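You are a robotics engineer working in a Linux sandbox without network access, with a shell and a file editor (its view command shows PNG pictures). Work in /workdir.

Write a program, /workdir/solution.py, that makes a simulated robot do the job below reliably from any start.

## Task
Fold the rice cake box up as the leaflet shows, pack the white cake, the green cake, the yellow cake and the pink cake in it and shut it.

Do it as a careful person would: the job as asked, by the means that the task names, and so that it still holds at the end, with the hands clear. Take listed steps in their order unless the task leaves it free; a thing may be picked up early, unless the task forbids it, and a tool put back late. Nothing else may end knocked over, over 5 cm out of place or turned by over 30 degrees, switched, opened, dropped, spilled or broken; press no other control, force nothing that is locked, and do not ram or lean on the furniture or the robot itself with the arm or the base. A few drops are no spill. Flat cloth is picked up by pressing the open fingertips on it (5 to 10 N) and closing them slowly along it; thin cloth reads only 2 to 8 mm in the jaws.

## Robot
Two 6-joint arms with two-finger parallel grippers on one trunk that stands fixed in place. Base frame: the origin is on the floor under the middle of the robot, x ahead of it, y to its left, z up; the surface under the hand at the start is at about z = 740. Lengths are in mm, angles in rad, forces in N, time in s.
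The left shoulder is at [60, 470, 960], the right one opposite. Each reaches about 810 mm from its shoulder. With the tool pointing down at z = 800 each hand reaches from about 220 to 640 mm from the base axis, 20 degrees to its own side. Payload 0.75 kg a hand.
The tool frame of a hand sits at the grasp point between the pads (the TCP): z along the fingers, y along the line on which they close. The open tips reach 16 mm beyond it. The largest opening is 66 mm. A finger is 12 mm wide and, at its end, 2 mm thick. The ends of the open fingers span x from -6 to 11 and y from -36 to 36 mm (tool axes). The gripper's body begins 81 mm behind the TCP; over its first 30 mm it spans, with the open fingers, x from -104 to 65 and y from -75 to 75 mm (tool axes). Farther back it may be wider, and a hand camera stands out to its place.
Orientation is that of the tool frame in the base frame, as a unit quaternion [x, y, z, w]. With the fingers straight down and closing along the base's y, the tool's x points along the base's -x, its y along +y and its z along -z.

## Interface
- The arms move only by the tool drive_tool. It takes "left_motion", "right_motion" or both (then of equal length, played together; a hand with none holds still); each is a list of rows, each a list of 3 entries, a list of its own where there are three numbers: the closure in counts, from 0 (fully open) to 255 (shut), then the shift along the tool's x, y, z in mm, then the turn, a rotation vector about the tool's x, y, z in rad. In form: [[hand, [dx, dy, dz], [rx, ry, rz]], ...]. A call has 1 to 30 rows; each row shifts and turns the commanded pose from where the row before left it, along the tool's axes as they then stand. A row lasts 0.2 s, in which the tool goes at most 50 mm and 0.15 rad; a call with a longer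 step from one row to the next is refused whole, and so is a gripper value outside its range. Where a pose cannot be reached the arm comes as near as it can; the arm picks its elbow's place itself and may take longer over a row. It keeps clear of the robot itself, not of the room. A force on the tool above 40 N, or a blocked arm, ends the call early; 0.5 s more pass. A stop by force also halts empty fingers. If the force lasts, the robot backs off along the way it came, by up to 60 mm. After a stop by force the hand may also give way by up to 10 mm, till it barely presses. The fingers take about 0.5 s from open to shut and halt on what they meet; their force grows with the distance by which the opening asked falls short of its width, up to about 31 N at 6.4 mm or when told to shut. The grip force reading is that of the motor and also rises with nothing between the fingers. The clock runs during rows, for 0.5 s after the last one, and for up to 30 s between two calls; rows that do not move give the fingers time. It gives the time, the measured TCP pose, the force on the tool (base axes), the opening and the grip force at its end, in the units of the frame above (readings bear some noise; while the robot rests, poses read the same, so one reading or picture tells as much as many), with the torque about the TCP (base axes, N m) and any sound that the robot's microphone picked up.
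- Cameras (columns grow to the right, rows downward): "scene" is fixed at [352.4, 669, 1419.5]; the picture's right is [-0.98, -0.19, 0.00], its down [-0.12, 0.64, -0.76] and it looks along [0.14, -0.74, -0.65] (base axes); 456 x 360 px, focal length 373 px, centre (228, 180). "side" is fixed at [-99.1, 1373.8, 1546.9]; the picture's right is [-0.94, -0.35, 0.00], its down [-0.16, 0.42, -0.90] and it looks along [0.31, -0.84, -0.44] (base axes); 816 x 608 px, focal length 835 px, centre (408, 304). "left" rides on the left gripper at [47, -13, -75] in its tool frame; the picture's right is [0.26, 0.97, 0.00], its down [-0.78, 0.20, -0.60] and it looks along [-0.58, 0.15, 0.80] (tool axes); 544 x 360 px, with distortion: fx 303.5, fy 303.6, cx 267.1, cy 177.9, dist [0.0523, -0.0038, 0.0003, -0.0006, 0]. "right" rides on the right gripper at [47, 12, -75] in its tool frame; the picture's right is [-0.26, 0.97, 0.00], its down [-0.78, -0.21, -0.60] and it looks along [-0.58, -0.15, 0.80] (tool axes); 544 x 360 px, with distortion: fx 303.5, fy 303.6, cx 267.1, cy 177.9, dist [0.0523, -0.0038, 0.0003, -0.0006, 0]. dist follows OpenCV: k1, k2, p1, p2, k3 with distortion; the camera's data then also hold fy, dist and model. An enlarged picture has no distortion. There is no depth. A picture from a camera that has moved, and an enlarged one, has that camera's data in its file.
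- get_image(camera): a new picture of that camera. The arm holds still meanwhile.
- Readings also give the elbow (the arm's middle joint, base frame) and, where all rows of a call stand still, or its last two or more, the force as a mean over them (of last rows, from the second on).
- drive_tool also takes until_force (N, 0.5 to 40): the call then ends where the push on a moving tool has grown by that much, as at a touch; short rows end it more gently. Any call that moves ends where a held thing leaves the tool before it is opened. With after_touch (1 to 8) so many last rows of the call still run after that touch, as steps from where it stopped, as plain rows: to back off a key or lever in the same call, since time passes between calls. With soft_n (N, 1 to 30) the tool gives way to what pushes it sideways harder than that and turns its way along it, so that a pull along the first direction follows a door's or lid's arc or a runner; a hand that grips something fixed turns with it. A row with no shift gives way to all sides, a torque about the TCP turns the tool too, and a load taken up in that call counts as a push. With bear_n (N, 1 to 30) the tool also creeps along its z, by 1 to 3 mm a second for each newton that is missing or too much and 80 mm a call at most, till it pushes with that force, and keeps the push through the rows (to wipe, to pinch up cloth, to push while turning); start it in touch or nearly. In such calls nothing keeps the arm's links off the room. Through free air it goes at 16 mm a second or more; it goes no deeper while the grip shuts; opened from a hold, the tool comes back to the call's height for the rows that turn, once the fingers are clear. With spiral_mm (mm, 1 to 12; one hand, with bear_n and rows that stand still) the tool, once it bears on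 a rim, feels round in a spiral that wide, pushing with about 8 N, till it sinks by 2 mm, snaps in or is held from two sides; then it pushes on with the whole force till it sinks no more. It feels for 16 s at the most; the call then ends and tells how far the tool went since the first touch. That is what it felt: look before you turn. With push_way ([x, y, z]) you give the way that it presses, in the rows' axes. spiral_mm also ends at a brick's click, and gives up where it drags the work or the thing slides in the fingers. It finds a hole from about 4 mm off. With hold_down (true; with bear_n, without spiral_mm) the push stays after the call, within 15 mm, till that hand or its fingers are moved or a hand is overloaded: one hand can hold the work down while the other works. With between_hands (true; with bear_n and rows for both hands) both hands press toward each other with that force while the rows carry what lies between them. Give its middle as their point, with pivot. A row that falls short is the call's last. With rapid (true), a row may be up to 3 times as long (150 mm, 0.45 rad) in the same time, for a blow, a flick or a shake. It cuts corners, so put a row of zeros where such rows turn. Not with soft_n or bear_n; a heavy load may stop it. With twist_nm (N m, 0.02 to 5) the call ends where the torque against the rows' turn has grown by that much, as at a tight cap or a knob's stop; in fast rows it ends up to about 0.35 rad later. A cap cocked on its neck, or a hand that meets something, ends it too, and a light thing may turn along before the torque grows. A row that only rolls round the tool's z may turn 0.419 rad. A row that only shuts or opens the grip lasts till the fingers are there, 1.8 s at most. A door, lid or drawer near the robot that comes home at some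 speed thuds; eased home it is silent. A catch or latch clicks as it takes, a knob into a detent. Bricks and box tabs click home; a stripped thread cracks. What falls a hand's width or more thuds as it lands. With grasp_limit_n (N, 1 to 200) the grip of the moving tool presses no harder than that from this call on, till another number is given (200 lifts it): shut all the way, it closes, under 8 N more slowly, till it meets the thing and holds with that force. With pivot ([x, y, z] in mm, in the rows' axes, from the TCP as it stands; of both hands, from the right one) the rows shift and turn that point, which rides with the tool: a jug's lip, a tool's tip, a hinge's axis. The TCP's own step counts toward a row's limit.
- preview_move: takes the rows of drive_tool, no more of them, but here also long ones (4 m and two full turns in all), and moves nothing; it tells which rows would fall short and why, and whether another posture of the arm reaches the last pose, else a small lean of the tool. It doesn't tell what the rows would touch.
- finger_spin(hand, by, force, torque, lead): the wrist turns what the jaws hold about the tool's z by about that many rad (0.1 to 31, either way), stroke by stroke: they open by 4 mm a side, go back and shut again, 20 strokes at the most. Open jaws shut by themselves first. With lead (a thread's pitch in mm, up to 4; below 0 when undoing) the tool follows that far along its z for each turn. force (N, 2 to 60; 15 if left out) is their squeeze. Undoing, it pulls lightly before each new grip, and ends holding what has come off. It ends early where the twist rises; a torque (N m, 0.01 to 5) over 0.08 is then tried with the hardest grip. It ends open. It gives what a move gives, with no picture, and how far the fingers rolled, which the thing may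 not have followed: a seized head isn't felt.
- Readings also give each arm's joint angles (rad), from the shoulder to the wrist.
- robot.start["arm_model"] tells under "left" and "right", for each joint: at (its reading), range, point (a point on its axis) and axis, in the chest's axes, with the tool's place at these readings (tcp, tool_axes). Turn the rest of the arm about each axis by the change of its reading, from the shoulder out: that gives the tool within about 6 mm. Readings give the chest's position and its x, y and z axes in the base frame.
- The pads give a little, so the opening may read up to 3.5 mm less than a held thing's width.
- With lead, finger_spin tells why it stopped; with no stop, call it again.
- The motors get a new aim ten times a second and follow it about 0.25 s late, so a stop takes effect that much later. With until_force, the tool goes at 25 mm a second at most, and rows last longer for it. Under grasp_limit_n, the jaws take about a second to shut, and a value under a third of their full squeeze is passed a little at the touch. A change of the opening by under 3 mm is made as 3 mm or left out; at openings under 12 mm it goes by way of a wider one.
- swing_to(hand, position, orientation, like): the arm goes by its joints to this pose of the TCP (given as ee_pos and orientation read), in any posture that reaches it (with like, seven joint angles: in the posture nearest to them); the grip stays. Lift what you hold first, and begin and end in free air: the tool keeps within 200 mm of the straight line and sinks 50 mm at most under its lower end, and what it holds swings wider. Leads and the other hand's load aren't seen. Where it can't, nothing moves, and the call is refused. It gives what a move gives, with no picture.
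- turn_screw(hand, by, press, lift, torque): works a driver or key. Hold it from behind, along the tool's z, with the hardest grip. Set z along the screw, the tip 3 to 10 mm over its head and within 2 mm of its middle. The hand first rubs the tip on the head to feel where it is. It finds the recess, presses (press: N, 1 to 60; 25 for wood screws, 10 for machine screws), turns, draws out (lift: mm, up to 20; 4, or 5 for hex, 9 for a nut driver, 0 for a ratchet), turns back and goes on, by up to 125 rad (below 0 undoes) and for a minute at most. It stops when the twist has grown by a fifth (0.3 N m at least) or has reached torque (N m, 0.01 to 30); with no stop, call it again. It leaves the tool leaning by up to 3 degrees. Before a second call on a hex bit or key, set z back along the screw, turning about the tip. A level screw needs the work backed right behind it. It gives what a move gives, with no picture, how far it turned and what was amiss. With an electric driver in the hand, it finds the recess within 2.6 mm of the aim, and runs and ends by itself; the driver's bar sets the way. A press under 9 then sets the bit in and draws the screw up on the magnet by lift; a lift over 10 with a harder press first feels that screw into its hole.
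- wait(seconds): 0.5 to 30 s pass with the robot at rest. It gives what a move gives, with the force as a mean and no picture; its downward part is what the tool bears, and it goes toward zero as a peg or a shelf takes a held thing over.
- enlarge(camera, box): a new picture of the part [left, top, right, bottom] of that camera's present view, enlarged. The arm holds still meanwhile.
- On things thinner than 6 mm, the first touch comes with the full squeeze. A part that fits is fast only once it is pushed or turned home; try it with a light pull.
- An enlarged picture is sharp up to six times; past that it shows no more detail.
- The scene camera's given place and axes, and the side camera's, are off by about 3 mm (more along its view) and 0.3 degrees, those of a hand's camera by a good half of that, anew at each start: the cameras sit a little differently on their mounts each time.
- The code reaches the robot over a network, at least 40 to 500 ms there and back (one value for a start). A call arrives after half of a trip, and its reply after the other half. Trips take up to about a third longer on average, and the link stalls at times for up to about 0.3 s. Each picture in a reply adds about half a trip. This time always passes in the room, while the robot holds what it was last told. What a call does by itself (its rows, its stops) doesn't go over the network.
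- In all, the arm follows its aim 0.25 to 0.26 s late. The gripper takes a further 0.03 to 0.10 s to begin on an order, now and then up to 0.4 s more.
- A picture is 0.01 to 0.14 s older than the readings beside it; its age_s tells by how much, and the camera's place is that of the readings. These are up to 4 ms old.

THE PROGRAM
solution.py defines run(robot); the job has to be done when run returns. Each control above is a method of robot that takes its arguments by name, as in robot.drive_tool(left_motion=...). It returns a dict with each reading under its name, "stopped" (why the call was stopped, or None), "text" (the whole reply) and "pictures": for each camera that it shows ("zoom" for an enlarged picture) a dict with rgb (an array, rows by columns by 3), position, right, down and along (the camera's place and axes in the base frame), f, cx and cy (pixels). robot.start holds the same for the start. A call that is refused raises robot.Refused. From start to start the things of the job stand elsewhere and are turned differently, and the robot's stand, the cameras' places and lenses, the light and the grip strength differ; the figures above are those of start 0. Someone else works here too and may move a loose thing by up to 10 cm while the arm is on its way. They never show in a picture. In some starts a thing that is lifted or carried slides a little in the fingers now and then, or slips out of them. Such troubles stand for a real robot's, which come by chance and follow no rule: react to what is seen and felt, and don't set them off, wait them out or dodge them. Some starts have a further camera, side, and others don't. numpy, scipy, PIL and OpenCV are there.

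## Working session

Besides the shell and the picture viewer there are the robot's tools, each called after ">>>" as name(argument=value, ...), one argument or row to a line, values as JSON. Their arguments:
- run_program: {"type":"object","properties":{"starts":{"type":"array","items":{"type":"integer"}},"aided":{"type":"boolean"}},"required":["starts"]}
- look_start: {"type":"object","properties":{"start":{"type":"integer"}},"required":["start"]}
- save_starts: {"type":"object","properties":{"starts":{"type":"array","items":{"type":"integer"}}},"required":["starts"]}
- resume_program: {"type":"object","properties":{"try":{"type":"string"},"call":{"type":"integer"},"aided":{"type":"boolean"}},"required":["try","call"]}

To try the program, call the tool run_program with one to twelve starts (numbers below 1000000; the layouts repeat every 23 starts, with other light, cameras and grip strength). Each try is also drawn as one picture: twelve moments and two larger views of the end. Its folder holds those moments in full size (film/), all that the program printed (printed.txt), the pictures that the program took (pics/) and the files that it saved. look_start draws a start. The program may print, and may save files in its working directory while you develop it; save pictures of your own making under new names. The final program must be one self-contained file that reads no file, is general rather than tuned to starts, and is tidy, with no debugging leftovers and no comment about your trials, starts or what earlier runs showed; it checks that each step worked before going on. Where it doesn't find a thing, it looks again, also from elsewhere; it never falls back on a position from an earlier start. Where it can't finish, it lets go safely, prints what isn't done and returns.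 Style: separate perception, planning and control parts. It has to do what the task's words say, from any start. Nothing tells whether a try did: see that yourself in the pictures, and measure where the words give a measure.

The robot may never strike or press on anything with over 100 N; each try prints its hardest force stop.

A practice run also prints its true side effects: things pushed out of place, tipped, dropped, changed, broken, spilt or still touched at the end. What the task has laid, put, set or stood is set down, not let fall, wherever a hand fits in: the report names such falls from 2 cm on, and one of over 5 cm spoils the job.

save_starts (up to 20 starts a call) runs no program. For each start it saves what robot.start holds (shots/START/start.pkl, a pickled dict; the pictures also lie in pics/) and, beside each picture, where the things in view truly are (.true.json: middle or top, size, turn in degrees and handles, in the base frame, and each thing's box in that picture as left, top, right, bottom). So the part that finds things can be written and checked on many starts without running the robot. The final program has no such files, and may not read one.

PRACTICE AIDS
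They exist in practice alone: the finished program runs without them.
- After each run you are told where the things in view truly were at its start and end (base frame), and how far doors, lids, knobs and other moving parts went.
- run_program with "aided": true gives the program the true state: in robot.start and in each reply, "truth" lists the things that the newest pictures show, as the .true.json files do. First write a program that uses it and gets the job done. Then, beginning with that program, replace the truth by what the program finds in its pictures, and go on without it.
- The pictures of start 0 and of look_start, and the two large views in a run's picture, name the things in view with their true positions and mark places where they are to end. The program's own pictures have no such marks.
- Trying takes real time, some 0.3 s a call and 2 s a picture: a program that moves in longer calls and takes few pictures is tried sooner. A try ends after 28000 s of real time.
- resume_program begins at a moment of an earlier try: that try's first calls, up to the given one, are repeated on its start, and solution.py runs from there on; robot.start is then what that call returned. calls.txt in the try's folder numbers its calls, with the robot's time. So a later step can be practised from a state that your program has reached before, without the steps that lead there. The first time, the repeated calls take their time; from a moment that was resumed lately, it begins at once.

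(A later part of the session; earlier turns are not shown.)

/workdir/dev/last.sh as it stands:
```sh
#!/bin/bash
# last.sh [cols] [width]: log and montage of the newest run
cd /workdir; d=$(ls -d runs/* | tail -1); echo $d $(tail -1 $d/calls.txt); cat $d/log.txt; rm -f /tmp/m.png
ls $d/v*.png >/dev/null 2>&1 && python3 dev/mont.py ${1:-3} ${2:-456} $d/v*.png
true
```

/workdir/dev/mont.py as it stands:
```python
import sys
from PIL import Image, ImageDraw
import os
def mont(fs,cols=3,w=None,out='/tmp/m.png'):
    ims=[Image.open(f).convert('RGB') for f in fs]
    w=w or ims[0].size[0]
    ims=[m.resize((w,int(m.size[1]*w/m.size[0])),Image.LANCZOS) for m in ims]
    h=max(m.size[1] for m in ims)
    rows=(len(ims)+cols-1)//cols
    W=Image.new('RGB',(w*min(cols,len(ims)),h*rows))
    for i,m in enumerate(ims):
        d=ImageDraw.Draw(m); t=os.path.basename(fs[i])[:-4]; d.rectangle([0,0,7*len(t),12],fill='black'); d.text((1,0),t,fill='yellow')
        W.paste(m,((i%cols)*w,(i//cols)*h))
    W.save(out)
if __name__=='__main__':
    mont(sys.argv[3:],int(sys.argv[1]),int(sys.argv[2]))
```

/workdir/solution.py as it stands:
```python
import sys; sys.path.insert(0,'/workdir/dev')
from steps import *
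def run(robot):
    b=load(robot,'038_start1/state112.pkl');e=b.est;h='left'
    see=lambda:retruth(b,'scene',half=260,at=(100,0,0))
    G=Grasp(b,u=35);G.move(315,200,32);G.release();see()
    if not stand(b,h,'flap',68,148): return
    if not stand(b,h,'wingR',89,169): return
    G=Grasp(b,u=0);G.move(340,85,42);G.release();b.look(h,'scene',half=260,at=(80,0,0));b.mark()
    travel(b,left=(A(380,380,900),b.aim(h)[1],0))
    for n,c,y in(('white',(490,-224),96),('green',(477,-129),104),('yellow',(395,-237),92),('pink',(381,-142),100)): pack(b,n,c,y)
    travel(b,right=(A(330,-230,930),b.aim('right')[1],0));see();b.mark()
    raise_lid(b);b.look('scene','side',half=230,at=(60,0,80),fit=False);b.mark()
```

```bash
cd /workdir; sed -n 1,215p dev/steps.py
```

```text
from core import *
UP=A(0,0,1)
def closure(gap): return int(round(np.clip(255*(1-gap/66),0,255)))
def wrench(f,at=np.zeros(3)): return np.r_[f,np.cross(at,f)]
def calibrate(b,h,L):
    sh=b.kin[h].pt[1]
    for p,tilt,side,yaw in L:
        p=A(*p);rad=unit((p-sh)*A(1,1,0));tan=np.cross([0,0,1],rad)
        R=rot(tan,-tilt)@rot(rad,side)@rot([0,0,1],yaw)@DOWN
        b.drive(step=45,turn=.14,learn=.7,**{h:[(p,R)]});b.look(h)
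class Crease:
    """world frame of a crease: hinge point, outward direction, the hand's choice of y"""
    def __init__(s,b,hinge,out,r,flip=1):
        s.H=b.W(*hinge,1.5);s.o=b.D(*out,0);s.r=r;s.flip=flip;s.pitch=0
    def e(s,t): t=np.radians(t);return np.cos(t)*s.o+np.sin(t)*UP
    def R(s,lean): return frame(-s.e(90+lean),s.flip*s.e(lean))@rot([0,1,0],s.pitch)
def pry(b,h,c,d=12,N=16,S=8,top=40,turn=.07):
    a=c.H-d*c.o+1.5*UP;l0=-1.5;mid=a+33*c.e(l0)
    travel(b,lift=20,**{h:(mid+30*UP,c.R(l0),0)})
    b.drive(learn=.8,**{h:[(mid+8*UP,)]});b.drive(learn=.8,**{h:[(mid+6*UP,)]});b.show(h,'over')
    gap=lambda l:c.r*np.sqrt(1-((1.5+d*np.sin(np.radians(l))+1.5)/c.r)**2)+d*np.cos(np.radians(l))
    pose=lambda l,g:(a+gap(l)/2*c.e(l),c.R(l),g,wrench(-N*UP,-gap(l)/2*c.e(l)))
    b.drive(step=4,fstep=4,**{h:[(mid,),(mid,None,None,wrench(-N*UP,-33*c.o))]});b.show(h,'pressed')
    b.arm[h].grip=255;b.drive(hold=5,grasp_limit_n=S,**{h:[pose(l0,255)]});b.show(h,'shut')
    b.drive(turn=turn,**{h:[pose(l,255) for l in np.linspace(l0,top,11)[1:]]});b.show(h,'pried')
def fingers(b,h,tag=''):
    tag=(tag,(b.est.box()[:3,:3].T@np.array(b.r[h+'_ft_torque'])*1000).round().astype(int).tolist())
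    T=inv(b.est.box())@b.true(h);g=b.r[h+'_finger_gap']
    log(b.n,tag,'+',tf(T,[0,g/2,TIP]),'-',tf(T,[0,-g/2,TIP]),'gap',g,'grip',b.r[h+'_grip_force'],'F',b.est.box()[:3,:3].T@np.array(b.r.get(h+'_mean force',b.r[h+'_wrist_force'])))
def retruth(b,cam='side',**k):
    b.look(cam,fit=False,**k);c,yaw,_,ang=truth_state(b.truth['things'] if isinstance(b.truth,dict) else b.truth)
    e=b.est;d=np.radians(yaw)-e.x[5];e.set_box(c[0],c[1],yaw,2,1)
    for n,a in ang.items(): e.set_angle(n,a,1)
    return e.angles()
def overfold(b,h,c,t0,top,depth=14,start=48,back=90):
    edge=lambda t:c.H+c.r*c.e(t)
    R=c.R(start-90);n=c.e(start-90);g=30
    depth=min(depth,(c.r*np.sin(np.radians(t0))-4)/np.sin(np.radians(start-4.5)))
    B=edge(t0)+1.5*c.e(t0-90)-depth*c.e(start-4.5)
    mid=B+2.5*n-g/2*n
    travel(b,lift=10,**{h:(mid+25*c.e(start)+10*UP,R,closure(g))})
    b.drive(learn=.8,**{h:[(mid+14*c.e(start),)]});b.drive(step=8,hold=1,**{h:[(mid,)]});fingers(b,h,'under')
    g1=3+depth*np.tan(np.radians(start-t0))*.8
    b.drive(step=6,**{h:[(B-g1/2*n,None,closure(g1+4))]})
    rp=c.r-depth;b.arm[h].grip=255
    b.drive(step=6,grasp_limit_n=8,hold=2,**{h:[(edge(t)-depth*c.e(start),) for t in np.linspace(t0,start,5)[1:]]});fingers(b,h,'pinched')
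    b.look('side',at=tf(inv(b.est.box()),c.H),half=90,fit=False)
    b.drive(turn=.149,grasp_limit_n=20,hold=1,**{h:[(c.H+rp*c.e(t),c.R(t-90)) for t in np.linspace(start,top,12)[1:]]});fingers(b,h,'over')
    b.look('side',at=tf(inv(b.est.box()),c.H),half=90,fit=False)
    b.drive(turn=.149,**{h:[(c.H+rp*c.e(t),c.R(t-90)) for t in np.linspace(top,back,7)[1:]]});fingers(b,h,'back')
    b.arm[h].grip=closure(25);b.drive(hold=1,**{h:[(None,)]});b.drive(learn=.7,**{h:[(c.H+(c.r+25)*c.e(back),)]})
def radial(b,h,p): return unit((p-b.kin[h].pt[1])*A(1,1,0))
def leaning(b,h,p,tilt,flip=1):
    rad=radial(b,h,p);tan=np.cross(UP,rad);t=np.radians(tilt)
    return frame(np.sin(t)*rad-np.cos(t)*UP,flip*tan)
def hold_base(b,h,u,v,tilt=30,N=14,grip=0):
    p=b.W(u,v,3+1.5+5.5*np.sin(np.radians(tilt)));R=leaning(b,h,p,tilt)
    travel(b,lift=20,**{h:(p+60*UP,R,grip)})
    b.drive(learn=.8,**{h:[(p+10*UP,)]})
    b.drive(step=5,fstep=4,**{h:[(p-1.5*UP,),(None,None,None,-N*UP)]});b.show(h,'holding')
def let_go(b,h,up=70):
    p=b.tip(h);b.drive(fstep=8,**{h:[(p,None,None,0),(p+up*UP,)]})
def truth_ang(b): return truth_state(b.truth['things'] if isinstance(b.truth,dict) else b.truth)[3]
def carry(b,x,y,deg,h='left',wall='sideL',u=0):
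    s=1 if wall=='sideL' else -1;c=Crease(b,(u,86.5*s),(0,s),49.3,s);t=b.est.angles()[wall];p=c.H+28*c.e(t);R=c.R(t-90)
    travel(b,lift=15,**{h:(c.H+75*c.e(t),R,closure(40))});b.drive(learn=.8,**{h:[(c.H+58*c.e(t),)]});b.drive(step=15,learn=.6,**{h:[(p,)]})
    b.arm[h].grip=255;b.drive(hold=4,grasp_limit_n=25,**{h:[(None,)]});fingers(b,h,'pinched')
    B=b.est.box();X=b.est.x;x0=A(X[0],X[1],np.degrees(X[5]));G=inv(B)@pose4(R,p);W=[]
    for k in np.linspace(0,1,9)[1:]:
        T=box_T(*(x0+k*(A(x,y,deg)-x0)))@G;W.append((T[:3,3]+2*UP,T[:3,:3]))
    G0=inv(b.true(h))@B
    b.drive(step=15,turn=.07,learn=.8,**{h:W});b.drive(hold=1,**{h:[(T[:3,3],)]})
    B=b.true(h)@G0;b.est.set_box(B[0,3],B[1,3],np.degrees(np.arctan2(B[1,0],B[0,0])),5,3)
    b.arm[h].grip=closure(40);b.drive(hold=1,**{h:[(None,)]});b.drive(learn=.6,**{h:[(T[:3,3]+60*UP,)]})
def pry2(b,h,c,N=18,S=13,top=32,turn=.05):
    d=min(14,62-c.r);a=c.H-d*c.o+1.5*UP;l0=-2;mid=a+33*c.e(l0)
    travel(b,lift=20,**{h:(mid+35*UP,c.R(l0),0)})
    b.drive(learn=.8,**{h:[(mid+8*UP,)]});b.drive(learn=.8,**{h:[(mid+6*UP,)]})
    gap=lambda l:c.r*np.sqrt(1-((3+d*np.sin(np.radians(l)))/c.r)**2)+d*np.cos(np.radians(l))
    pose=lambda l,g,n=N,k=1:(a+gap(l)/2*c.e(l),c.R(l),g,wrench(-n*UP,-k*gap(l)/2*c.e(l)))
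    b.drive(step=4,fstep=4,**{h:[(mid,),(mid,None,None,wrench(-10*UP,-10*c.o))]})
    b.arm[h].grip=255;b.drive(hold=4,grasp_limit_n=4,**{h:[pose(l0,255,10,.3)]});fingers(b,h,'touch')
    b.drive(fstep=4,**{h:[pose(l0,255,N,.8)]})
    b.drive(hold=2,grasp_limit_n=S,**{h:[pose(l0,255,N,.8)]});fingers(b,h,'shut')
    b.drive(turn=turn,**{h:[pose(l,255) for l in np.linspace(l0,top,11)[1:]]});fingers(b,h,'pried');held=b.r[h+'_finger_gap']>c.r-6
    b.arm[h].grip=0;p,R=b.tip(h),b.true(h)[:3,:3]
    b.drive(fstep=8,**{h:[(p,R,0,0),(p+8*UP+4*c.o,),(p+40*UP+10*c.o,c.R(10))]});return held
def sweep(b,h,c,t0,top,lean=10,push=3):
    R=c.R(-lean);f=c.e(90-lean-4.5);mid=lambda B:B-33*c.e(-lean)
    def tip(t,depth=12):
        C=c.H+c.r*c.e(t)+1.5*c.e(t-90)
        if t>=85.5-lean: return C-depth*c.e(t)
        return C-min(depth,(C[2]-740.5)/f[2])*f
    p0=tip(t0)
    travel(b,lift=15,**{h:(mid(p0+7*c.o+25*UP),R,0)});b.drive(learn=.8,**{h:[(mid(p0+7*c.o+5*UP),)]})
    low=(p0[2]<743)*3*UP
    b.drive(step=4,hold=1,**{h:[(mid(p0+6*c.o),None,None,-low),(mid(p0),None,None,-low),(None,None,None,-push*c.o-low)]});fingers(b,h,'engaged')
    s0=np.linalg.norm(c.H+c.r*c.e(t0)+1.5*c.e(t0-90)-p0)
    T=np.arange(t0+8,top+7.9,8).clip(0,top);W=[]
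    for t in T:
        w=np.clip((50-t)/25,0,1);F=-push*w*c.e(t)+1.5*c.e(t+90)
        W.append((mid(tip(t,s0+(12-s0)*np.clip((t-25)/35,0,1))),None,None,F))
    b.drive(step=9,hold=2,**{h:W});fingers(b,h,'over');b.look('scene',at=tf(inv(b.est.box()),c.H),half=110,fit=False)
    b.drive(step=20,**{h:[(mid(tip(t)),None,None,0) for t in (min(top,130),90)]+[(mid(c.H+c.r*c.e(55)+10*c.o),),(mid(c.H+c.r*c.e(55)+10*c.o+35*UP),)]})
sind=lambda a:np.sin(np.radians(a));cosd=lambda a:np.cos(np.radians(a))
def clamp_angle(r,d,l): return 94.5+l+np.degrees(np.arcsin(np.clip((d*cosd(l+4.5)-1.5*sind(l+4.5)-1.2)/r,-1,1)))
def clamp_gap(r,d,l):
    t=min(clamp_angle(r,d,l),175);return (d*sind(t)+1.5*cosd(t)+1.5)/max(sind(t-l),.3)
def path_cost(b,h,poses):
    try: q=solve(b,h,*poses[0])
    except RuntimeError: return 1e3
    Q=[]
    for p,R in poses:
        q,e=b.est.joints(h,pose4(R,p-R[:,2]*TIP),q);Q.append(q)
        if e>1: return 1e3
    Q=np.degrees(Q);return max(0,25-np.abs(Q[:,4]).min())*3+max(0,35-Q[:,2].min())*2
def choose_pitch(b,h,c,poses):
    cost={}
    for c.pitch in (0,8,-8,16,-16,24,-24): cost[c.pitch]=path_cost(b,h,poses())+abs(c.pitch)
    c.pitch=min(cost,key=cost.get);log('pitch',c.pitch,cost[c.pitch])
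def fold(b,h,c,t0,target=160,lmax=45,dmax=42):
    r=c.r;d=min(dmax,62-r*cosd(t0));a=c.H-d*c.o+1.5*UP;l0=-2 if t0<12 else 0;mid=a+33*c.e(l0)
    L=next((l for l in range(15,lmax) if clamp_angle(r,d,l)>=target),lmax)
    choose_pitch(b,h,c,lambda:[(a+(33-l*.3)*c.e(l),c.R(l)) for l in np.linspace(0,L,8)]);a=a+5.5*abs(sind(c.pitch))*UP;mid=a+33*c.e(l0)
    S=13 if t0<3 else 8;N=18 if t0<3 else 13
    pose=lambda l,g,grip=255,n=N,k=1:(a+g/2*c.e(l),c.R(l),grip,wrench(-n*UP,-k*g/2*c.e(l)))
    top=max(r*sind(t0),10)+12
    travel(b,lift=15,**{h:(mid+(top+10)*UP,c.R(l0),0)})
    b.drive(learn=.8,**{h:[(mid+top*UP,)]});b.drive(learn=.8,step=15,**{h:[(mid+6*UP,)]})
    b.drive(step=4,fstep=4,**{h:[(mid,),pose(l0,66,0,10,.3 if t0<12 else 1)]})
    if t0<42:
        s=(r*sind(t0)-1.5*cosd(t0)-1.5)-(d+r*cosd(t0))*sind(l0)
        stuck=lambda l:d*cosd(l)+np.sqrt(max(r*r-(s+1.5*cosd(l)+d*sind(l))**2,0))-s*.08
        b.arm[h].grip=255;b.drive(hold=3,grasp_limit_n=4,**{h:[pose(l0,stuck(l0),255,10,.3 if t0<12 else 1)]});fingers(b,h,'touch')
        b.drive(fstep=4,**{h:[pose(l0,stuck(l0),k=.8)]})
        ls=np.linspace(l0,L,5)
        for la,lb in zip(ls,ls[1:]):
            g=b.r[h+'_finger_gap'];closed=g<stuck(la)-8
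            if closed and t0<15: break
            model=(lambda l:clamp_gap(r,d,l)+(g-clamp_gap(r,d,la))*(lb-l)/(lb-la)) if closed else stuck
            b.drive(turn=.06,grasp_limit_n=S,**{h:[pose(l,model(l)) for l in np.linspace(la,lb,4)[1:]]});fingers(b,h,f'l={lb:.0f} stuck {stuck(lb):.0f} clamp {clamp_gap(r,d,lb):.0f}')
    else:
        ge=clamp_gap(r,d,L);K=14
        b.drive(turn=.1,grasp_limit_n=10,**{h:[pose(L*min(1,k/K/.6),66+(ge-66)*k/K,closure(66+(ge-66)*k/K)) for k in range(1,K+1)]});fingers(b,h,f'd={d:.0f} L={L} ge={ge:.0f}')
        b.arm[h].grip=255;b.drive(hold=1,**{h:[(None,)]});fingers(b,h,'clamp')
    b.look('scene',at=tf(inv(b.est.box()),c.H),half=110,fit=False)
    l=np.degrees(np.arctan2(b.aim(h)[1][:,1]@UP*c.flip,b.aim(h)[1][:,1]@c.o*c.flip));g=b.r[h+'_finger_gap']
    b.drive(turn=.149,fstep=8,grasp_limit_n=200,**{h:[pose(l*(1-k),g+(66-g)*k,closure(g+(66-g)*k),8) for k in np.linspace(0,1,8)[1:]]+[(mid+4*UP+2*c.o,c.R(0),0,0),(mid+(r+20)*UP+6*c.o,)]})
def ear(b,name,top=158,h='left',rho=45,back=95):
    P=b.est.poses();s=1 if name[-1]=='L' else -1;f=-1 if name[0]=='f' else 1;S=P['side'+name[-1]]
    up=S[:3,1]*s;n=S[:3,2];H=tf(S,[f*78.2,s*(86.5+30),1.5]);a0=b.est.angles()[name]
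    e=lambda a:f*S[:3,0]*cosd(a)+n*sind(a)
    best=None
    for flip in(1,-1):
        poses=[(H+rho*e(a),frame(-up,flip*e(a+90))) for a in np.linspace(a0,top,12)]
        c=path_cost(b,h,poses)
        if c<1e3: c+=np.abs(solve(b,h,*poses[0])-b.arm[h].q)[5]
        if best is None or c<best[0]: best=(c,flip)
    flip=best[1];pose=lambda a,z=0:(H+rho*e(a)+z*up,frame(-up,flip*e(a+90)))
    travel(b,lift=10,**{h:(*pose(a0,45),closure(36))});b.drive(learn=.8,**{h:[pose(a0,28)]});b.drive(step=15,learn=.6,**{h:[pose(a0)]})
    b.arm[h].grip=255;b.drive(hold=2,grasp_limit_n=200,**{h:[(None,)]});g=b.r[h+'_finger_gap']
    b.drive(turn=.149,hold=1,**{h:[pose(a) for a in np.linspace(a0,top,22)[1:]]});b.show(h,f'{name} gap {g}')
    b.look('scene',at=tf(inv(b.est.box()),H),half=130,fit=False)
    b.drive(turn=.149,**{h:[pose(a) for a in np.linspace(top,back,9)[1:]]})
    b.arm[h].grip=closure(30);b.drive(learn=.6,**{h:[(None,),(None,),pose(back,45)]})
class Grasp:
    """the left hand pinching the left wall"""
    def __init__(s,b,u=10,h='left',upright=90):
        s.b=b;s.h=h;c=Crease(b,(u,86.5),(0,1),49.3);t=b.est.angles()['sideL']
        travel(b,lift=15,**{h:(c.H+75*c.e(t),c.R(t-90),closure(40))});b.drive(learn=.8,**{h:[(c.H+58*c.e(t),)]});b.drive(step=15,learn=.6,**{h:[(c.H+26*c.e(t),)]})
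        b.arm[h].grip=255;b.drive(hold=2,grasp_limit_n=200,**{h:[(None,)]});b.drive(**{h:[(c.H+26*c.e(upright),c.R(upright-90))]});fingers(b,h,'pinched')
        s.G=inv(b.est.box())@pose4(c.R(upright-90),c.H+26*c.e(upright));b.est.set_angle('sideL',upright,2)
    def at(s,B,lift=0): T=B@s.G;return (T[:3,3]+lift*UP,T[:3,:3])
    def pitched(s,deg): return s.at(s.b.est.box()@about(A(0,0,0,0,np.radians(deg),0),A(81.5,0,0)))
    def move(s,*goal):
        b=s.b;X=b.est.x;x0=A(X[0],X[1],np.degrees(X[5]));G0=inv(b.true(s.h))@b.est.box()
        b.drive(step=15,turn=.07,learn=.8,**{s.h:[s.at(box_T(*(x0+k*(A(*goal)-x0))),1.5) for k in np.linspace(0,1,5)[1:]]});b.drive(hold=1,**{s.h:[s.at(box_T(*goal))]})
        B=b.true(s.h)@G0;b.est.set_box(B[0,3],B[1,3],np.degrees(np.arctan2(B[1,0],B[0,0])),4,2)
    def release(s):
        b=s.b;h=s.h;b.arm[h].grip=closure(36);b.drive(learn=.6,**{h:[(None,),(None,),(b.aim(h)[0]+60*UP,)]})
def front_pose(b,u,z,lam,g,p,v,finger):
    y=b.D(cosd(lam),0,sind(lam));zt=b.D(sind(lam),0,-cosd(lam))*cosd(p)+b.D(0,1,0)*sind(p)
    return (b.W(u,v,z+5.5*sind(p))-finger*g/2*y,frame(zt,-y),closure(g))
def front1(b,G,p=15,v=-42,h='right'):
    P=lambda u,z,lam=10,g=66:front_pose(b,u,z,lam,g,p,v,-1)
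    b.drive(hold=1,turn=.05,left=[G.pitched(5)])
    travel(b,lift=10,right=P(-198,70));b.drive(learn=.8,right=[P(-198,20)]);b.drive(learn=.5,right=[P(-196,8)]);b.look('side',at=(-120,0,20),half=130,fit=False)
    b.drive(step=6,right=[P(-183,12),P(-173,29),P(-158,50)],left=[G.pitched(5),G.pitched(3),G.pitched(0)]);b.look('side',at=(-120,0,20),half=130,fit=False)
    b.drive(step=10,right=[P(-138,64,14),P(-110,72,18,56),P(-80,72,22,46),P(-58,62,25,40),P(-48,52,25,40)]);fingers(b,h);b.look('side',at=(-80,0,20),half=130,fit=False)
    b.drive(step=20,right=[P(-58,66,25,40),P(-90,80,22,46),P(-145,80,15),P(-150,115,15)])
def front2(b,p=15,v=-42,h='right'):
    P=lambda u,z,lam,g:front_pose(b,u,z,lam,g,p,v,1)
    b.drive(learn=.8,right=[P(-145,115,22,45),P(-145,66,22,45)])
    b.drive(step=10,right=[P(-100,68,22,45),P(-70,66,22,45),P(-48,57,18,45)]);fingers(b,h);b.look('side',at=(-80,0,20),half=130,fit=False)
    b.drive(step=5,hold=1,right=[P(-46,44,14,40),P(-51,30,8,33.5)]);fingers(b,h);b.look('side',at=(-80,0,20),half=130,fit=False)
    b.drive(step=4,hold=1,right=[P(-60,20,3,24),P(-70,16,0,13.5)]);fingers(b,h);b.look('side',at=(-80,0,20),half=130,fit=False)
    b.arm[h].grip=255;b.drive(hold=3,right=[(None,)]);fingers(b,h);b.look('side',at=(-80,0,20),half=130,fit=False)
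    b.arm[h].grip=closure(40);b.drive(hold=2,right=[(None,)]);T=b.aim(h);b.drive(right=[(T[0]-70*T[1][:,2],)])
def regrasp(b,h='left'):
    G=Grasp.__new__(Grasp);G.b=b;G.h=h;p,R=b.aim(h);G.G=inv(b.est.box())@pose4(R,p);return G
def ev(t): return A(-cosd(t),sind(t))
def front1(b,G,p=17,v=-42,h='right',see=True):
    P=lambda q,lam=10,g=66:front_pose(b,*q,lam,g,p,v,-1)
    look=lambda:see and b.look('side',at=(-100,0,30),half=140,fit=False)
    H=A(-81.8,1.5);T=A(-81.8,50.5);I=A(-74.7,50.5)
    b.drive(hold=1,turn=.05,left=[G.pitched(8)])
    travel(b,lift=10,right=P((-198,70)));b.drive(learn=.8,right=[P((-196,22))]);b.drive(learn=.5,right=[P((-190,9))])
    def at(t):
        lam=np.interp(t,(31,61),(10,24));return P(H+105*ev(t)-(30-t/25)*ev(85.5-lam)+1.5*ev(t-90),lam,np.interp(t,(37,61),(66,46)))
    b.drive(step=6,right=[P((-178,9)),at(21),at(25)],left=[G.pitched(8),G.pitched(3),G.pitched(0)]);look()
    b.drive(step=10,right=[at(t) for t in range(31,62,6)]);look()
    b.drive(step=10,right=[P(H+78*ev(t),24,46) for t in(70,78,86,94)]);look()
    b.drive(step=8,right=[P(T+r*ev(t),24,46) for t,r in((120,31),(135,33),(150,36),(165,39))]);look()
    b.drive(step=8,right=[P(I+r*ev(t),24,46) for t,r in((180,34),(195,35),(205,36))]);fingers(b,h);look()
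    b.drive(step=20,right=[P(q,24,46) for q in((-42,52),(-50,68),(-75,80),(-110,76),(-145,72),(-150,115))])
```

```bash
cd /workdir; sed -n 215,421p dev/steps.py; cat dev/dry.py dev/l.sh
```

```text
    b.drive(step=20,right=[P(q,24,46) for q in((-42,52),(-50,68),(-75,80),(-110,76),(-145,72),(-150,115))])
def front2(b,p=21,v=-45,h='right',du=3):
    P=lambda q,lam,g,F=0:(*front_pose(b,q[0]+du,q[1],lam,g,p,v,1),-F*UP)
    look=lambda:b.look('scene',at=(-70,0,25),half=120,fit=False)
    I=A(-74.7,50.5)
    def on(t,lam,F,r=39,slack=2):
        q=I+r*ev(t)+1.5*ev(t-90);return P(q,lam,(q[0]+83.3+slack)/cosd(lam),F)
    b.drive(learn=.8,right=[P((-145,118),22,50),P((-145,72),22,50)])
    b.drive(step=10,right=[P((-110,74),23,56),P((-82,77),25,60),P((-58,75),25,60),P((-44,64),25,62),on(180,22,0,slack=7)])
    b.drive(step=5,hold=1,right=[on(195,17,3),on(210,12,6),on(220,8,6)]);fingers(b,h);look()
    b.drive(step=4,hold=1,right=[on(230,4,5),on(240,0,5),on(248,0,4)]);fingers(b,h);look()
    M=lambda lam,F=0:(P((-70,15),lam,13)[0],P((-70,15),lam,13)[1],255,-F*UP)
    b.arm[h].grip=255;b.drive(hold=1,right=[M(0,2)]);fingers(b,h)
    b.drive(hold=1,turn=.05,right=[M(8)]);fingers(b,h);look()
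    b.drive(hold=1,turn=.05,right=[M(-2,3)]);fingers(b,h);look()
    b.arm[h].grip=closure(40);b.drive(hold=2,right=[(None,None,None,0)]);T=b.aim(h);b.drive(right=[(T[0]-70*T[1][:,2],)])
CREASES={'sideL':((0,86.5),(0,1),49.3),'sideR':((0,-86.5),(0,-1),49.3),'wingL':((221,82),(0,1),41.6),'wingR':((221,-82),(0,-1),41.6),'flap':((283.5,0),(1,0),40.8)}
def crease(b,h,name):
    c=Crease(b,*CREASES[name]);c.name=name;rad=radial(b,h,c.H)
    c.flip=1 if np.cross(rad,c.o)[2]>0 else -1;return c
def over(b,h,name,dd,l0=0,height=62):
    """hover over a crease, look, and give the refreshed crease"""
    c=crease(b,h,name);mid=c.H+(33-dd)*c.o
    travel(b,lift=20,**{h:(mid+height*UP,c.R(l0),0)});b.look(h);return crease(b,h,name)
def pry3(b,h,name,N=19,S=8,top=40,turn=.149):
    r=CREASES[name][2];d=(66-r)*.58;l0=-3.1;c=over(b,h,name,d,l0);a=c.H-d*c.o+1.5*UP;mid=a+33*c.e(l0)
    b.drive(learn=.8,**{h:[(mid+12*UP,c.R(l0))]});b.drive(learn=.8,**{h:[(mid+8*UP,)]})
    gap=lambda l:c.r*np.sqrt(1-((3+d*sind(l))/c.r)**2)+d*cosd(l)
    pose=lambda l,g,n=N,k=1:(a+gap(l)/2*c.e(l),c.R(l),g,wrench(-n*UP,-k*gap(l)/2*c.e(l)))
    b.drive(step=4,fstep=5,**{h:[(mid,),(mid,None,None,wrench(-N*UP,-13*c.o))]});fingers(b,h,'pressed')
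    b.arm[h].grip=255;b.drive(hold=5,grasp_limit_n=S,**{h:[pose(l0,255,N,.45)]});fingers(b,h,f'shut ({gap(l0):.0f})')
    if b.r[h+'_finger_gap']>r:
        n=int(np.ceil(np.radians(top-l0)/turn))
        b.drive(turn=.149,fstep=9,**{h:[pose(l,255,np.interp(l,(10,top),(N,9))) for l in np.linspace(l0,top,n+1)[1:]]});fingers(b,h,f'pried (gap {gap(top):.0f})')
    p,R=b.tip(h),b.true(h)[:3,:3];g=b.arm[h].grip=closure(b.r[h+'_finger_gap']+3)
    b.drive(fstep=8,turn=.149,**{h:[(p+3*UP,R,g,0),(p+25*UP,),(p+60*UP+10*c.o,c.R(10),0)]})
def squeeze(b,h,name,target=165,lmax=45,N=13,S=9):
    r=CREASES[name][2];t0=b.est.angles()[name];d=min(42,58-r*cosd(t0));c=over(b,h,name,d,0,max(62,r*sind(t0)+25));a=c.H-d*c.o+1.5*UP;mid=a+33*c.o
    L=next((l for l in range(15,lmax) if clamp_angle(r,d,l)>=target),lmax);ge=clamp_gap(r,d,L)
    pose=lambda l,g,grip,n=N:(a+g/2*c.e(l),c.R(l),grip,wrench(-n*UP,-g/2*c.e(l)))
    b.drive(learn=.8,step=15,**{h:[(mid+(r*sind(t0)+10)*UP,c.R(0))]});b.drive(learn=.8,step=15,**{h:[(mid+6*UP,)]})
    b.drive(step=4,fstep=4,**{h:[(mid,),pose(0,66,0)]})
    g1=d+r*cosd(t0);ls=np.linspace(0,1,15)[1:];gs=np.interp(ls,(0,.15,.5,1),(66,g1,g1*.8,ge))
    b.drive(turn=.1,grasp_limit_n=S,hold=1,**{h:[pose(L*min(1,k/.65),g,closure(g),np.interp(k,(.2,.65),(N,8))) for k,g in zip(ls,gs)]});fingers(b,h,f'd={d:.0f} L={L} ge={ge:.0f}')
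    b.arm[h].grip=255;b.drive(hold=2,**{h:[(None,)]});fingers(b,h,'clamp')
    b.look('side',at=tf(inv(b.est.box()),c.H),half=90,fit=False)
    g=b.r[h+'_finger_gap']
    b.drive(turn=.149,fstep=8,grasp_limit_n=200,**{h:[pose(L*(1-k),g+(66-g)*k,closure(g+(66-g)*k),6) for k in np.linspace(0,1,8)[1:]]+[(mid+4*UP+2*c.o,c.R(0),0,0),(mid+(r+20)*UP+6*c.o,)]})
def pry4(b,h,name,N=24,S=18,top=36,rows=2,l0=-3.1,k0=.4,wait=1):
    r=CREASES[name][2];d=min(66-r-6,18);c=over(b,h,name,d,l0);a=c.H-d*c.o+1.5*UP;mid=a+33*c.e(l0)
    b.drive(learn=.8,**{h:[(mid+12*UP,c.R(l0))]});b.drive(learn=.8,**{h:[(mid+8*UP,)]})
    gap=lambda l:c.r*np.sqrt(1-((3+d*sind(l))/c.r)**2)+d*cosd(l)
    pose=lambda l,g,n=N,k=1:(a+gap(l)/2*c.e(l),c.R(l),g,wrench(-n*UP,-k*gap(l)/2*c.e(l)))
    b.drive(step=4,fstep=5,**{h:[(mid,),(mid,None,None,wrench(-N*UP,-13*c.o))]})
    b.arm[h].grip=255;b.drive(hold=2,grasp_limit_n=8,**{h:[pose(l0,255,N,k0)]});g0=b.r[h+'_finger_gap']
    if g0>r:
        b.drive(turn=.45,step=100,fstep=30,grasp_limit_n=S,rapid=rows<5,**{h:[pose(l0,255,N,k0)]*wait+[pose(l,255,np.interp(l,(15,top),(N,12))) for l in np.linspace(l0,top,rows+1)[1:]]})
    log(f'{name} N={N} S={S} rows={rows} gap0 {g0} ({gap(l0):.0f}) end',b.r[h+'_finger_gap'],f'({gap(top):.0f})',b.r[h+'_grip_force'])
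    p,R=b.tip(h),b.true(h)[:3,:3];g=b.arm[h].grip=closure(b.r[h+'_finger_gap']+3)
    b.drive(fstep=8,turn=.149,**{h:[(p+3*UP,R,g,0),(p+25*UP,),(p+60*UP+10*c.o,c.R(10),0)]})
def pry5(b,h,name,N=24,top=36,rows=5,l0=-3.1,k0=.4,over0=5,over1=11):
    r=CREASES[name][2];d=min(66-r-6,18);c=over(b,h,name,d,l0);a=c.H-d*c.o+1.5*UP;mid=a+33*c.e(l0)
    b.drive(learn=.8,**{h:[(mid+12*UP,c.R(l0))]});b.drive(learn=.8,**{h:[(mid+8*UP,)]})
    gap=lambda l:c.r*np.sqrt(1-((3+d*sind(l))/c.r)**2)+d*cosd(l)
    pose=lambda l,g,n=N,k=1:(a+gap(l)/2*c.e(l),c.R(l),g,wrench(-n*UP,-k*gap(l)/2*c.e(l)))
    b.drive(step=4,fstep=5,**{h:[(mid,),(mid,None,None,wrench(-N*UP,-13*c.o))]})
    b.arm[h].grip=255;b.drive(hold=2,grasp_limit_n=8,**{h:[pose(l0,255,N,k0)]});g0=b.r[h+'_finger_gap']
    if g0>r:
        G=lambda l:closure(g0+gap(l)-gap(l0)-np.interp(l,(l0,top),(over0,over1)));b.arm[h].grip=G(l0)
        b.drive(turn=.45,step=100,fstep=30,grasp_limit_n=200,rapid=rows<5,**{h:[pose(l0,G(l0),N,k0)]+[pose(l,G(l),np.interp(l,(15,top),(N,16))) for l in np.linspace(l0,top,rows+1)[1:]]})
        log(f'{name} N={N} rows={rows} gap0 {g0} ({gap(l0):.0f}) end',b.r[h+'_finger_gap'],f'(asked {66*(1-G(top)/255):.0f})',b.r[h+'_grip_force']);fingers(b,h)
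        b.look('side',at=tf(inv(b.est.box()),c.H),half=70,fit=False)
    p,R=b.tip(h),b.true(h)[:3,:3];g=b.arm[h].grip=closure(b.r[h+'_finger_gap']+3)
    b.drive(fstep=8,turn=.149,**{h:[(p+3*UP,R,g,0),(p+25*UP,),(p+60*UP+10*c.o,c.R(10),0)]})
def seat(b,h,name,d,N=20,l0=-3.1,k0=.4):
    c=over(b,h,name,d,l0);a=c.H-d*c.o+1.5*UP;mid=a+33*c.e(l0)
    b.drive(learn=.8,**{h:[(mid+max(12,c.r*sind(b.est.angles()[name])+8)*UP,c.R(l0))]});b.drive(learn=.8,**{h:[(mid+8*UP,)]})
    b.drive(step=4,fstep=5,**{h:[(mid,),(mid,None,None,wrench(-N*UP,-13*c.o))]})
    pose=lambda l,gap,g=255,n=N,k=k0:(a+gap/2*c.e(l),c.R(l),g,wrench(-n*UP,-k*gap/2*c.e(l)))
    return c,pose
def lift_off(b,h,c):
    p,R=b.tip(h),b.true(h)[:3,:3];g=b.arm[h].grip=closure(b.r[h+'_finger_gap']+4)
    b.drive(fstep=8,turn=.149,**{h:[(p+3*UP,R,g,0),(p+12*UP,R,0),(p+60*UP+5*c.o,c.R(5),0)]})
def rest_of(t): return max(0,.62*(t-17))
def bend(b,h,name,target,L=35):
    """one stroke: a finger anchors beside the crease, the other raises the panel"""
    r=CREASES[name][2];t0=b.est.angles()[name];flat=t0<8
    d=min(13,59-r) if flat else min(r+2,61-r*cosd(t0));l0=-3.1 if t0<12 else 0
    c=over(b,h,name,d,l0,max(62,r*sind(t0)+28));t0=b.est.angles()[name]
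    if not flat: d=min(r+2,61-r*cosd(t0))
    a=c.H-d*c.o+1.5*UP;mid=a+33*c.e(l0);out=c.o*np.clip(d-10,0,10);top=max(r*sind(t0),4);gap=lambda:b.r[h+'_finger_gap']
    pose=lambda l,g,grip,n,k=1:(a+g/2*c.e(l),c.R(l),grip,wrench(-n*UP,-k*g/2*c.e(l)))
    b.drive(learn=.8,**{h:[(mid+out+(top+10)*UP,c.R(l0))]});b.drive(learn=.8,step=15,**{h:[(mid+out+max(top-12,8)*UP,),(mid+8*UP,)]})
    N=23 if t0<45 else 16;k=.4 if l0<0 else 1
    b.drive(step=4,fstep=5,**{h:[(mid,),pose(l0,66,0,N,k)]});fingers(b,h,f'{name} {t0:.0f} seated d={d:.0f}')
    L=next((l for l in range(24,L) if clamp_angle(r,d,l)>=target+6),L)
    t1=min(target,clamp_angle(r,d,L));ge=(d*sind(t1)+1.5*cosd(t1)+1.5)/sind(t1-L)
    span=d+r*cosd(t0);l=l0;ask=span-7
    b.arm[h].grip=closure(ask);b.drive(hold=4,grasp_limit_n=7,**{h:[pose(l,span-1,closure(ask),N,k)]});g0=gap();trace=[(round(l),g0,b.r[h+'_grip_force'])];peak=t0
    s=r*sind(t0)-3-span*sind(l0)
    for i in range(16):
        g=gap();loose=g-ask<2.5
        if t0<12 and loose: break
        if l>=L and (t0<12 or not loose or ask<=ge): break
        peak=l+np.degrees(np.arcsin(min(1,(s+d*sind(l)+1.5)/r)))
        l=min(L,l+(5 if l<8 and t0<12 else 7));ask=max(ge-1,min(ask-3.2,g-8))
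        N+=np.clip(22-b.r[h+'_wrist_force'][2],-8,0)
        b.arm[h].grip=closure(ask);res=b.drive(turn=.149,fstep=9,grasp_limit_n=7 if g>g0-14 else 12,**{h:[(None,),pose(l,ask if loose else g-1,closure(ask),N)]})
        trace.append((round(l),gap(),b.r[h+'_grip_force'],round(b.r[h+'_wrist_force'][2])))
        if res['stopped'] and 'held thing' not in res['stopped']: break
    g=gap();log(trace);fingers(b,h,f'ge={ge:.0f}')
    if t0>=12 and g<g0-12:
        x,z=g*cosd(l)-d,1.5+g*sind(l);tip=np.degrees(np.arctan2(z,x)+np.arcsin(min(1,1.5/np.hypot(x,z))))
        peak=min(tip,t1) if tip>94.5+l else l+4.5+np.degrees(np.arccos(np.clip((g-d*cosd(l))/r,-1,1)))
    b.look('scene',at=tf(inv(b.est.box()),c.H),half=110,fit=False)
    W=[pose(l*(1-k),g+(66-g)*k,closure(g+(66-g)*k),6) for k in np.linspace(0,1,7)[1:]]
    b.drive(turn=.149,fstep=12,grasp_limit_n=200,**{h:W+[(mid+5*UP+2*c.o,c.R(0),0,0),(mid+out+(r+20)*UP,)]})
    b.est.set_angle(name,max(t0,rest_of(peak)),8);b.est.loosen(5,2);b.look(h,'scene',half=260,at=(80,0,0),tag=f'peak {peak:.0f}')
    return b.est.angles()[name]
class Bender:
    def __init__(s,b,h,name):
        s.b,s.h,s.name=b,h,name;r=s.r=CREASES[name][2];t0=b.est.angles()[name]
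        reach=lambda t:min(16,60-r) if t<8 else min(r+2,61-r*cosd(t))
        s.c=c=over(b,h,name,reach(t0),0,max(62,r*sind(t0)+28));t0=b.est.angles()[name];d=s.d=reach(t0)
        s.a=c.H-d*c.o+1.5*UP;s.l0=-3.1 if t0<30 else 0;mid=s.a+33*c.e(s.l0);s.out=c.o*np.clip(d-10,0,10);top=max(r*sind(t0),4)
        b.drive(learn=.8,**{h:[(mid+s.out+(top+10)*UP,c.R(s.l0))]});b.drive(learn=.8,step=15,**{h:[(mid+s.out+max(top-12,8)*UP,),(mid+8*UP,)]})
        s.N=23 if t0<45 else 16;b.drive(step=4,fstep=5,**{h:[(mid,),s.pose(s.l0,66,66)]});fingers(b,h,f'{name} {t0:.0f} seated d={d:.0f}')
    def gap(s): return s.b.r[s.h+'_finger_gap']
    def pose(s,l,g,ask,n=None):
        k=.4 if l<0 else 1;return (s.a+g/2*s.c.e(l),s.c.R(l),closure(ask),wrench(-(s.N if n is None else n)*UP,-k*g/2*s.c.e(l)))
    def stroke(s,t0,S=9,L=36,rows=6):
        b,h,r,d=s.b,s.h,s.r,s.d;span=d+r*cosd(t0);ask=span-8;up=r*sind(t0)-3-span*sind(s.l0)
        model=lambda l:d*cosd(l)+np.sqrt(r*r-(up+1.5+d*sind(l))**2)
        b.arm[h].grip=closure(ask);b.drive(hold=4,grasp_limit_n=S,**{h:[s.pose(s.l0,span-1,ask)]});g0=s.gap();f0=b.r[h+'_grip_force']
        b.drive(turn=.149,fstep=9,**{h:[s.pose(l,g0+model(l)-model(s.l0),ask-3.3*i,np.interp(l,(15,L),(s.N,18))) for i,l in enumerate(np.linspace(s.l0,L,rows+1)[1:],1)]})
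        held=s.gap()>g0+model(L)-model(s.l0)-4
        log(f'stroke from {t0:.0f} S={S} rows={rows}: gap {g0} ({span:.0f}) f {f0} -> {s.gap()} ({g0+model(L)-model(s.l0):.0f}) f',b.r[h+'_grip_force'],'Fz',b.r[h+'_wrist_force'][2],'held' if held else 'gone')
        s.l=L;return held
    def back(s,n=8):
        b,h=s.b,s.h;g=s.gap();W=[s.pose(s.l,g,g+4,n)]+[s.pose(s.l+(s.l0-s.l)*k,g+(66-g)*max(0,min(1,k*1.3-.2)),g+4+(62-g)*min(1,k*1.3),n) for k in np.linspace(0,1,7)[1:]]
        b.arm[h].grip=closure(g);b.drive(turn=.149,fstep=20,**{h:W})
    def again(s): s.back();s.b.drive(fstep=6,**{s.h:[s.pose(s.l0,66,66)]})
    def leave(s):
        b,h=s.b,s.h;mid=s.a+33*s.c.o;s.back(0);b.drive(**{h:[(mid+5*UP+2*s.c.o,s.c.R(0),0,0),(mid+s.out+(s.r+20)*UP,)]})
class Stroke(Bender):
    def span(s,t): return s.d+s.r*cosd(t)
    def push(s,l,g,ask,S,n=None,wait=1,**k):
        b,h=s.b,s.h;b.arm[h].grip=closure(ask);b.drive(turn=.149,fstep=12,grasp_limit_n=S,**{h:[(None,)]*wait+[s.pose(l,g,ask,n)]},**k);s.l=l
        s.trace.append((round(l),s.gap(),b.r[h+'_grip_force'],round(b.r[h+'_wrist_force'][2])))
    def pry(s,S,steps,flat):
        """from flat; true when the edge stayed on the finger"""
        b,h=s.b,s.h;s.trace=[];ask=s.span(0)-5
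        for l in ((-4,-3,-2.2,-1.5) if flat else (-3.1,-2,-1)):
            ask-=3.3;s.push(l,s.span(0)+1,ask,S,wait=0,hold=4 if not s.trace else 2,keep=flat)
            if s.gap()<s.span(0)+1.5: break
        for l in steps:
            g=s.gap();ask-=3.3;s.push(l,g-.7,ask,S if l==steps[0] else 7,np.interp(l,(15,36),(s.N,18)),wait=2*(l>steps[0]))
            if b.r[h+'_grip_force']<1.5 and s.gap()<g-3.5: log('slipped',S,s.trace);return False
        log('held',S,s.trace);return True
    def fold(s,t0,target,L=38):
        b,h,r,d=s.b,s.h,s.r,s.d;s.trace=[];L=next((l for l in range(26,L) if clamp_angle(r,d,l)>=target+6),L)
        t1=min(target,clamp_angle(r,d,L));ge=(d*sind(t1)+1.5*cosd(t1)+1.5)/sind(t1-L);ask=s.span(t0)-7
        s.push(s.l0,s.span(t0)-3*(t0>40),ask,7,wait=0,hold=3);g0=s.gap();stalled=0
        for i in range(14):
            g=s.gap();loose=g-ask<2.5;l=min(L,s.l+9);ask=max(ge-1.5,min(ask-3.3,g-9));s.N+=np.clip(22-b.r[h+'_wrist_force'][2],-6,0)
            s.push(l,ask if loose else g-2,ask,7 if g>g0-16 else 13)
            stalled=stalled+1 if l>=L and g-s.gap()<1.5 else 0
            if l>=L and (s.gap()<ge+.5 or stalled>=2): break
        g=s.gap();x,z=g*cosd(l)-d,1.5+g*sind(l);tip=np.degrees(np.arctan2(z,x)+np.arcsin(min(1,1.5/np.hypot(x,z))))
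        peak=min(tip,clamp_angle(r,d,l)) if tip>94.5+l else l+4.5+np.degrees(np.arccos(np.clip((g-d*cosd(l))/r,-1,1)))
        log(f'ge {ge:.0f} peak {peak:.0f}',s.trace);return peak
    def leave(s):
        b,h,c=s.b,s.h,s.c;g=s.gap();P=lambda l,g,ask,z:(s.a+g/2*c.e(l)+z*UP,c.R(l),closure(ask),0)
        b.arm[h].grip=closure(g);W=[P(s.l,g,g+4,3)]+[P(s.l*(1-k),g+(66-g)*k,g+4+(62-g)*min(1,k*1.2),5) for k in np.linspace(0,1,6)[1:]]
        b.drive(turn=.149,fstep=20,grasp_limit_n=200,**{h:W+[(s.a+33*c.o+s.out+(s.r+22)*UP,)]})
VARIANTS=[(12,(22,30,38)),(14,(22,30,38)),(11,(12,22,30,38)),(16,(24,31,38))]
def stand(b,h,name,want,target,v0=0):
    e=b.est
    for i in range(8):
        t0=e.angles()[name]
        if t0>=want: return True
        B=Stroke(b,h,name);t0=e.angles()[name]
        if t0<10: peak=50 if (B.pry(*VARIANTS[(v0+i)%4],True) if t0<2.5 else B.pry(7,(11,21,30,38),False)) else 20
        else: peak=B.fold(t0,target)
        B.leave();e.set_angle(name,max(t0,rest_of(peak)),8);e.loosen(6,2);b.look(h,'scene',half=260,at=(80,0,0))
SLOTS={'white':(30,33),'green':(-27,33),'yellow':(30,-33),'pink':(-27,-33)}
def pack(b,name,centre,yaw,pitch=22,S=3):
    h='right';slot=b.W(*SLOTS[name],3);u=b.D(1,0,0);hd=np.degrees(np.arctan2(u[1],u[0]));yaw=(yaw-hd+45+10)%90-45-10+hd
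    def R(deg): f=A(cosd(deg),sind(deg),0);return frame(f*sind(pitch)-UP*cosd(pitch),np.cross(UP,f))
    p=A(centre[0],centre[1],752+13)
    travel(b,lift=20,right=(p+110*UP,R(yaw),0));b.drive(learn=.8,right=[(p+35*UP,)]);b.look(h,fit=False);b.drive(step=12,learn=.6,right=[(p,)])
    b.arm[h].grip=255;b.drive(hold=7,grasp_limit_n=S,right=[(None,)]);log(name,'gap',b.r['right_finger_gap'],b.r['right_grip_force'])
    b.drive(step=20,right=[(p+75*UP,)]);q=slot+15*UP
    travel(b,lift=10,learn=.7,right=(q+62*UP,R(hd),None));b.look(h,'scene',half=150,fit=False);log('gap',b.r['right_finger_gap'],b.r['right_grip_force'])
    b.drive(step=15,learn=.6,right=[(q+10*UP,)]);b.drive(step=5,right=[(q,)]);b.show(h,'placed')
    b.arm[h].grip=closure(b.r['right_finger_gap']+7);b.drive(hold=2,right=[(None,)]);b.drive(step=15,right=[(q+15*UP,),(q+75*UP,)])
def lid_frame(b,back,lid):
    return panel_poses(b.est.box(),dict(back=back,lid=lid))['lid']
def raise_lid(b,h='left',top=92,down=62):
    f=b.est.angles()['flap'];c=crease(b,h,'flap')
    travel(b,lift=15,**{h:(c.H+68*c.e(f),c.R(f-90),closure(40))});b.drive(learn=.8,**{h:[(c.H+50*c.e(f),)]});b.drive(step=15,learn=.6,**{h:[(c.H+22*c.e(f),)]})
    b.arm[h].grip=255;b.drive(hold=2,grasp_limit_n=200,**{h:[(None,)]});fingers(b,h,'flap pinched')
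    G=inv(lid_frame(b,0,0))@pose4(c.R(f-90),c.H+22*c.e(f))
    def at(a): T=lid_frame(b,a*.85,a*.15)@G;return (T[:3,3],T[:3,:3])
    b.drive(step=25,**{h:[at(a) for a in np.linspace(0,top,13)[1:]]});b.look('scene',half=230,at=(60,0,80),fit=False)
    b.drive(step=25,**{h:[at(a) for a in np.linspace(top,down,5)[1:]]});p,R=b.aim(h)
    b.arm[h].grip=0;b.drive(hold=2,**{h:[(None,)]});b.drive(**{h:[(p-50*R[:,2],)]})
"""dry run of solution.py on a perfect follower"""
import sys,os,runpy;sys.path.insert(0,'/workdir/dev');os.makedirs('/tmp/dry',exist_ok=True);os.chdir('/tmp/dry');open('log.txt','w')
import core;from core import *
def call(s,name,**k):
    s.n+=1
    return dict(stopped=None,text='',pictures={})
old=Bot.drive
def drive(s,**k):
    hs=[h for h in HANDS if h in k];k['learn']=0
    s.trace=[];r=old(s,**k)
    for h in HANDS: s.r[h+'_joint angles']=np.insert(s.arm[h].q,2,0)
    for h in hs:
        G=[gaps(s,h,qq[h],s.arm[h].grip,qq.get('left' if h=='right' else 'right')) for qq in s.trace]
        m={a:min(g[a] for g in G) for a in G[0]};Q=np.degrees([qq[h] for qq in s.trace])
        if m['stand']<10 or m['table']<2 or m['arm']<12 or np.abs(Q[:,4]).min()<12: print('WARN',s.n,sys._getframe(1).f_code.co_name,sys._getframe(1).f_lineno,h,{a:round(v) for a,v in m.items()},'q5min',np.abs(Q[:,4]).min().round(),Q[-1].round())
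    s.rows=getattr(s,'rows',0)+len(s.trace);return r
import steps;steps.retruth=lambda b,*a,**k:{n:max(v,7) for n,v in b.est.angles().items()};steps.fingers=lambda *a:None
Bot.call=call;Bot.drive=drive;Bot.look=lambda s,*a,**k:None;Bot.mark=lambda s:None;Bot.learn=lambda *a:None
_sa=Est.set_angle
Est.set_angle=lambda s,n,v,sd:_sa(s,n,max(v,s.angles()[n]+30) if sd==8 else v,sd)
runpy.run_path('/workdir/solution.py')['run'](None)
print(''.join(l for l in open('log.txt') if l.startswith('!!')),'dry ok')
#!/bin/bash
/workdir/dev/last.sh ${1:-4} ${2:-440} | sed -E "s/(${3:-sideL|sideR|bear[LR]|front|top|inner})=[^ ]* ?//g; s/\{'n'[^}]*\}//; s/\('(left|right|scene|side)'[^)]*\)//; s/, 74[12].0//; s/\.0([], ])/\1/g" | cut -c1-300
```

```bash
cd /workdir; ls runs/050_start1/ | tail -30; python3 dev/mont.py 2 600 runs/050_start1/v184* runs/050_start1/v188* runs/050_start1/v189*; ls start0/pics
```

```text
v057_left.png
v069_left.png
v070_scene.png
v072_left.png
v082_left.png
v083_scene.png
v085_left.png
v098_left.png
v099_scene.png
v101_left.png
v112_left.png
v113_scene.png
v122_left.png
v123_scene.png
v127_right.png
v132_right.png
v133_scene.png
v140_right.png
v145_right.png
v146_scene.png
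v153_right.png
v158_right.png
v159_scene.png
v166_right.png
v171_right.png
v172_scene.png
v178_scene.png
v184_scene.png
v188_scene.png
v189_side.png
000_left.json
000_left.png
000_right.json
000_right.png
000_scene.json
000_scene.png
000_side.json
000_side.png
```

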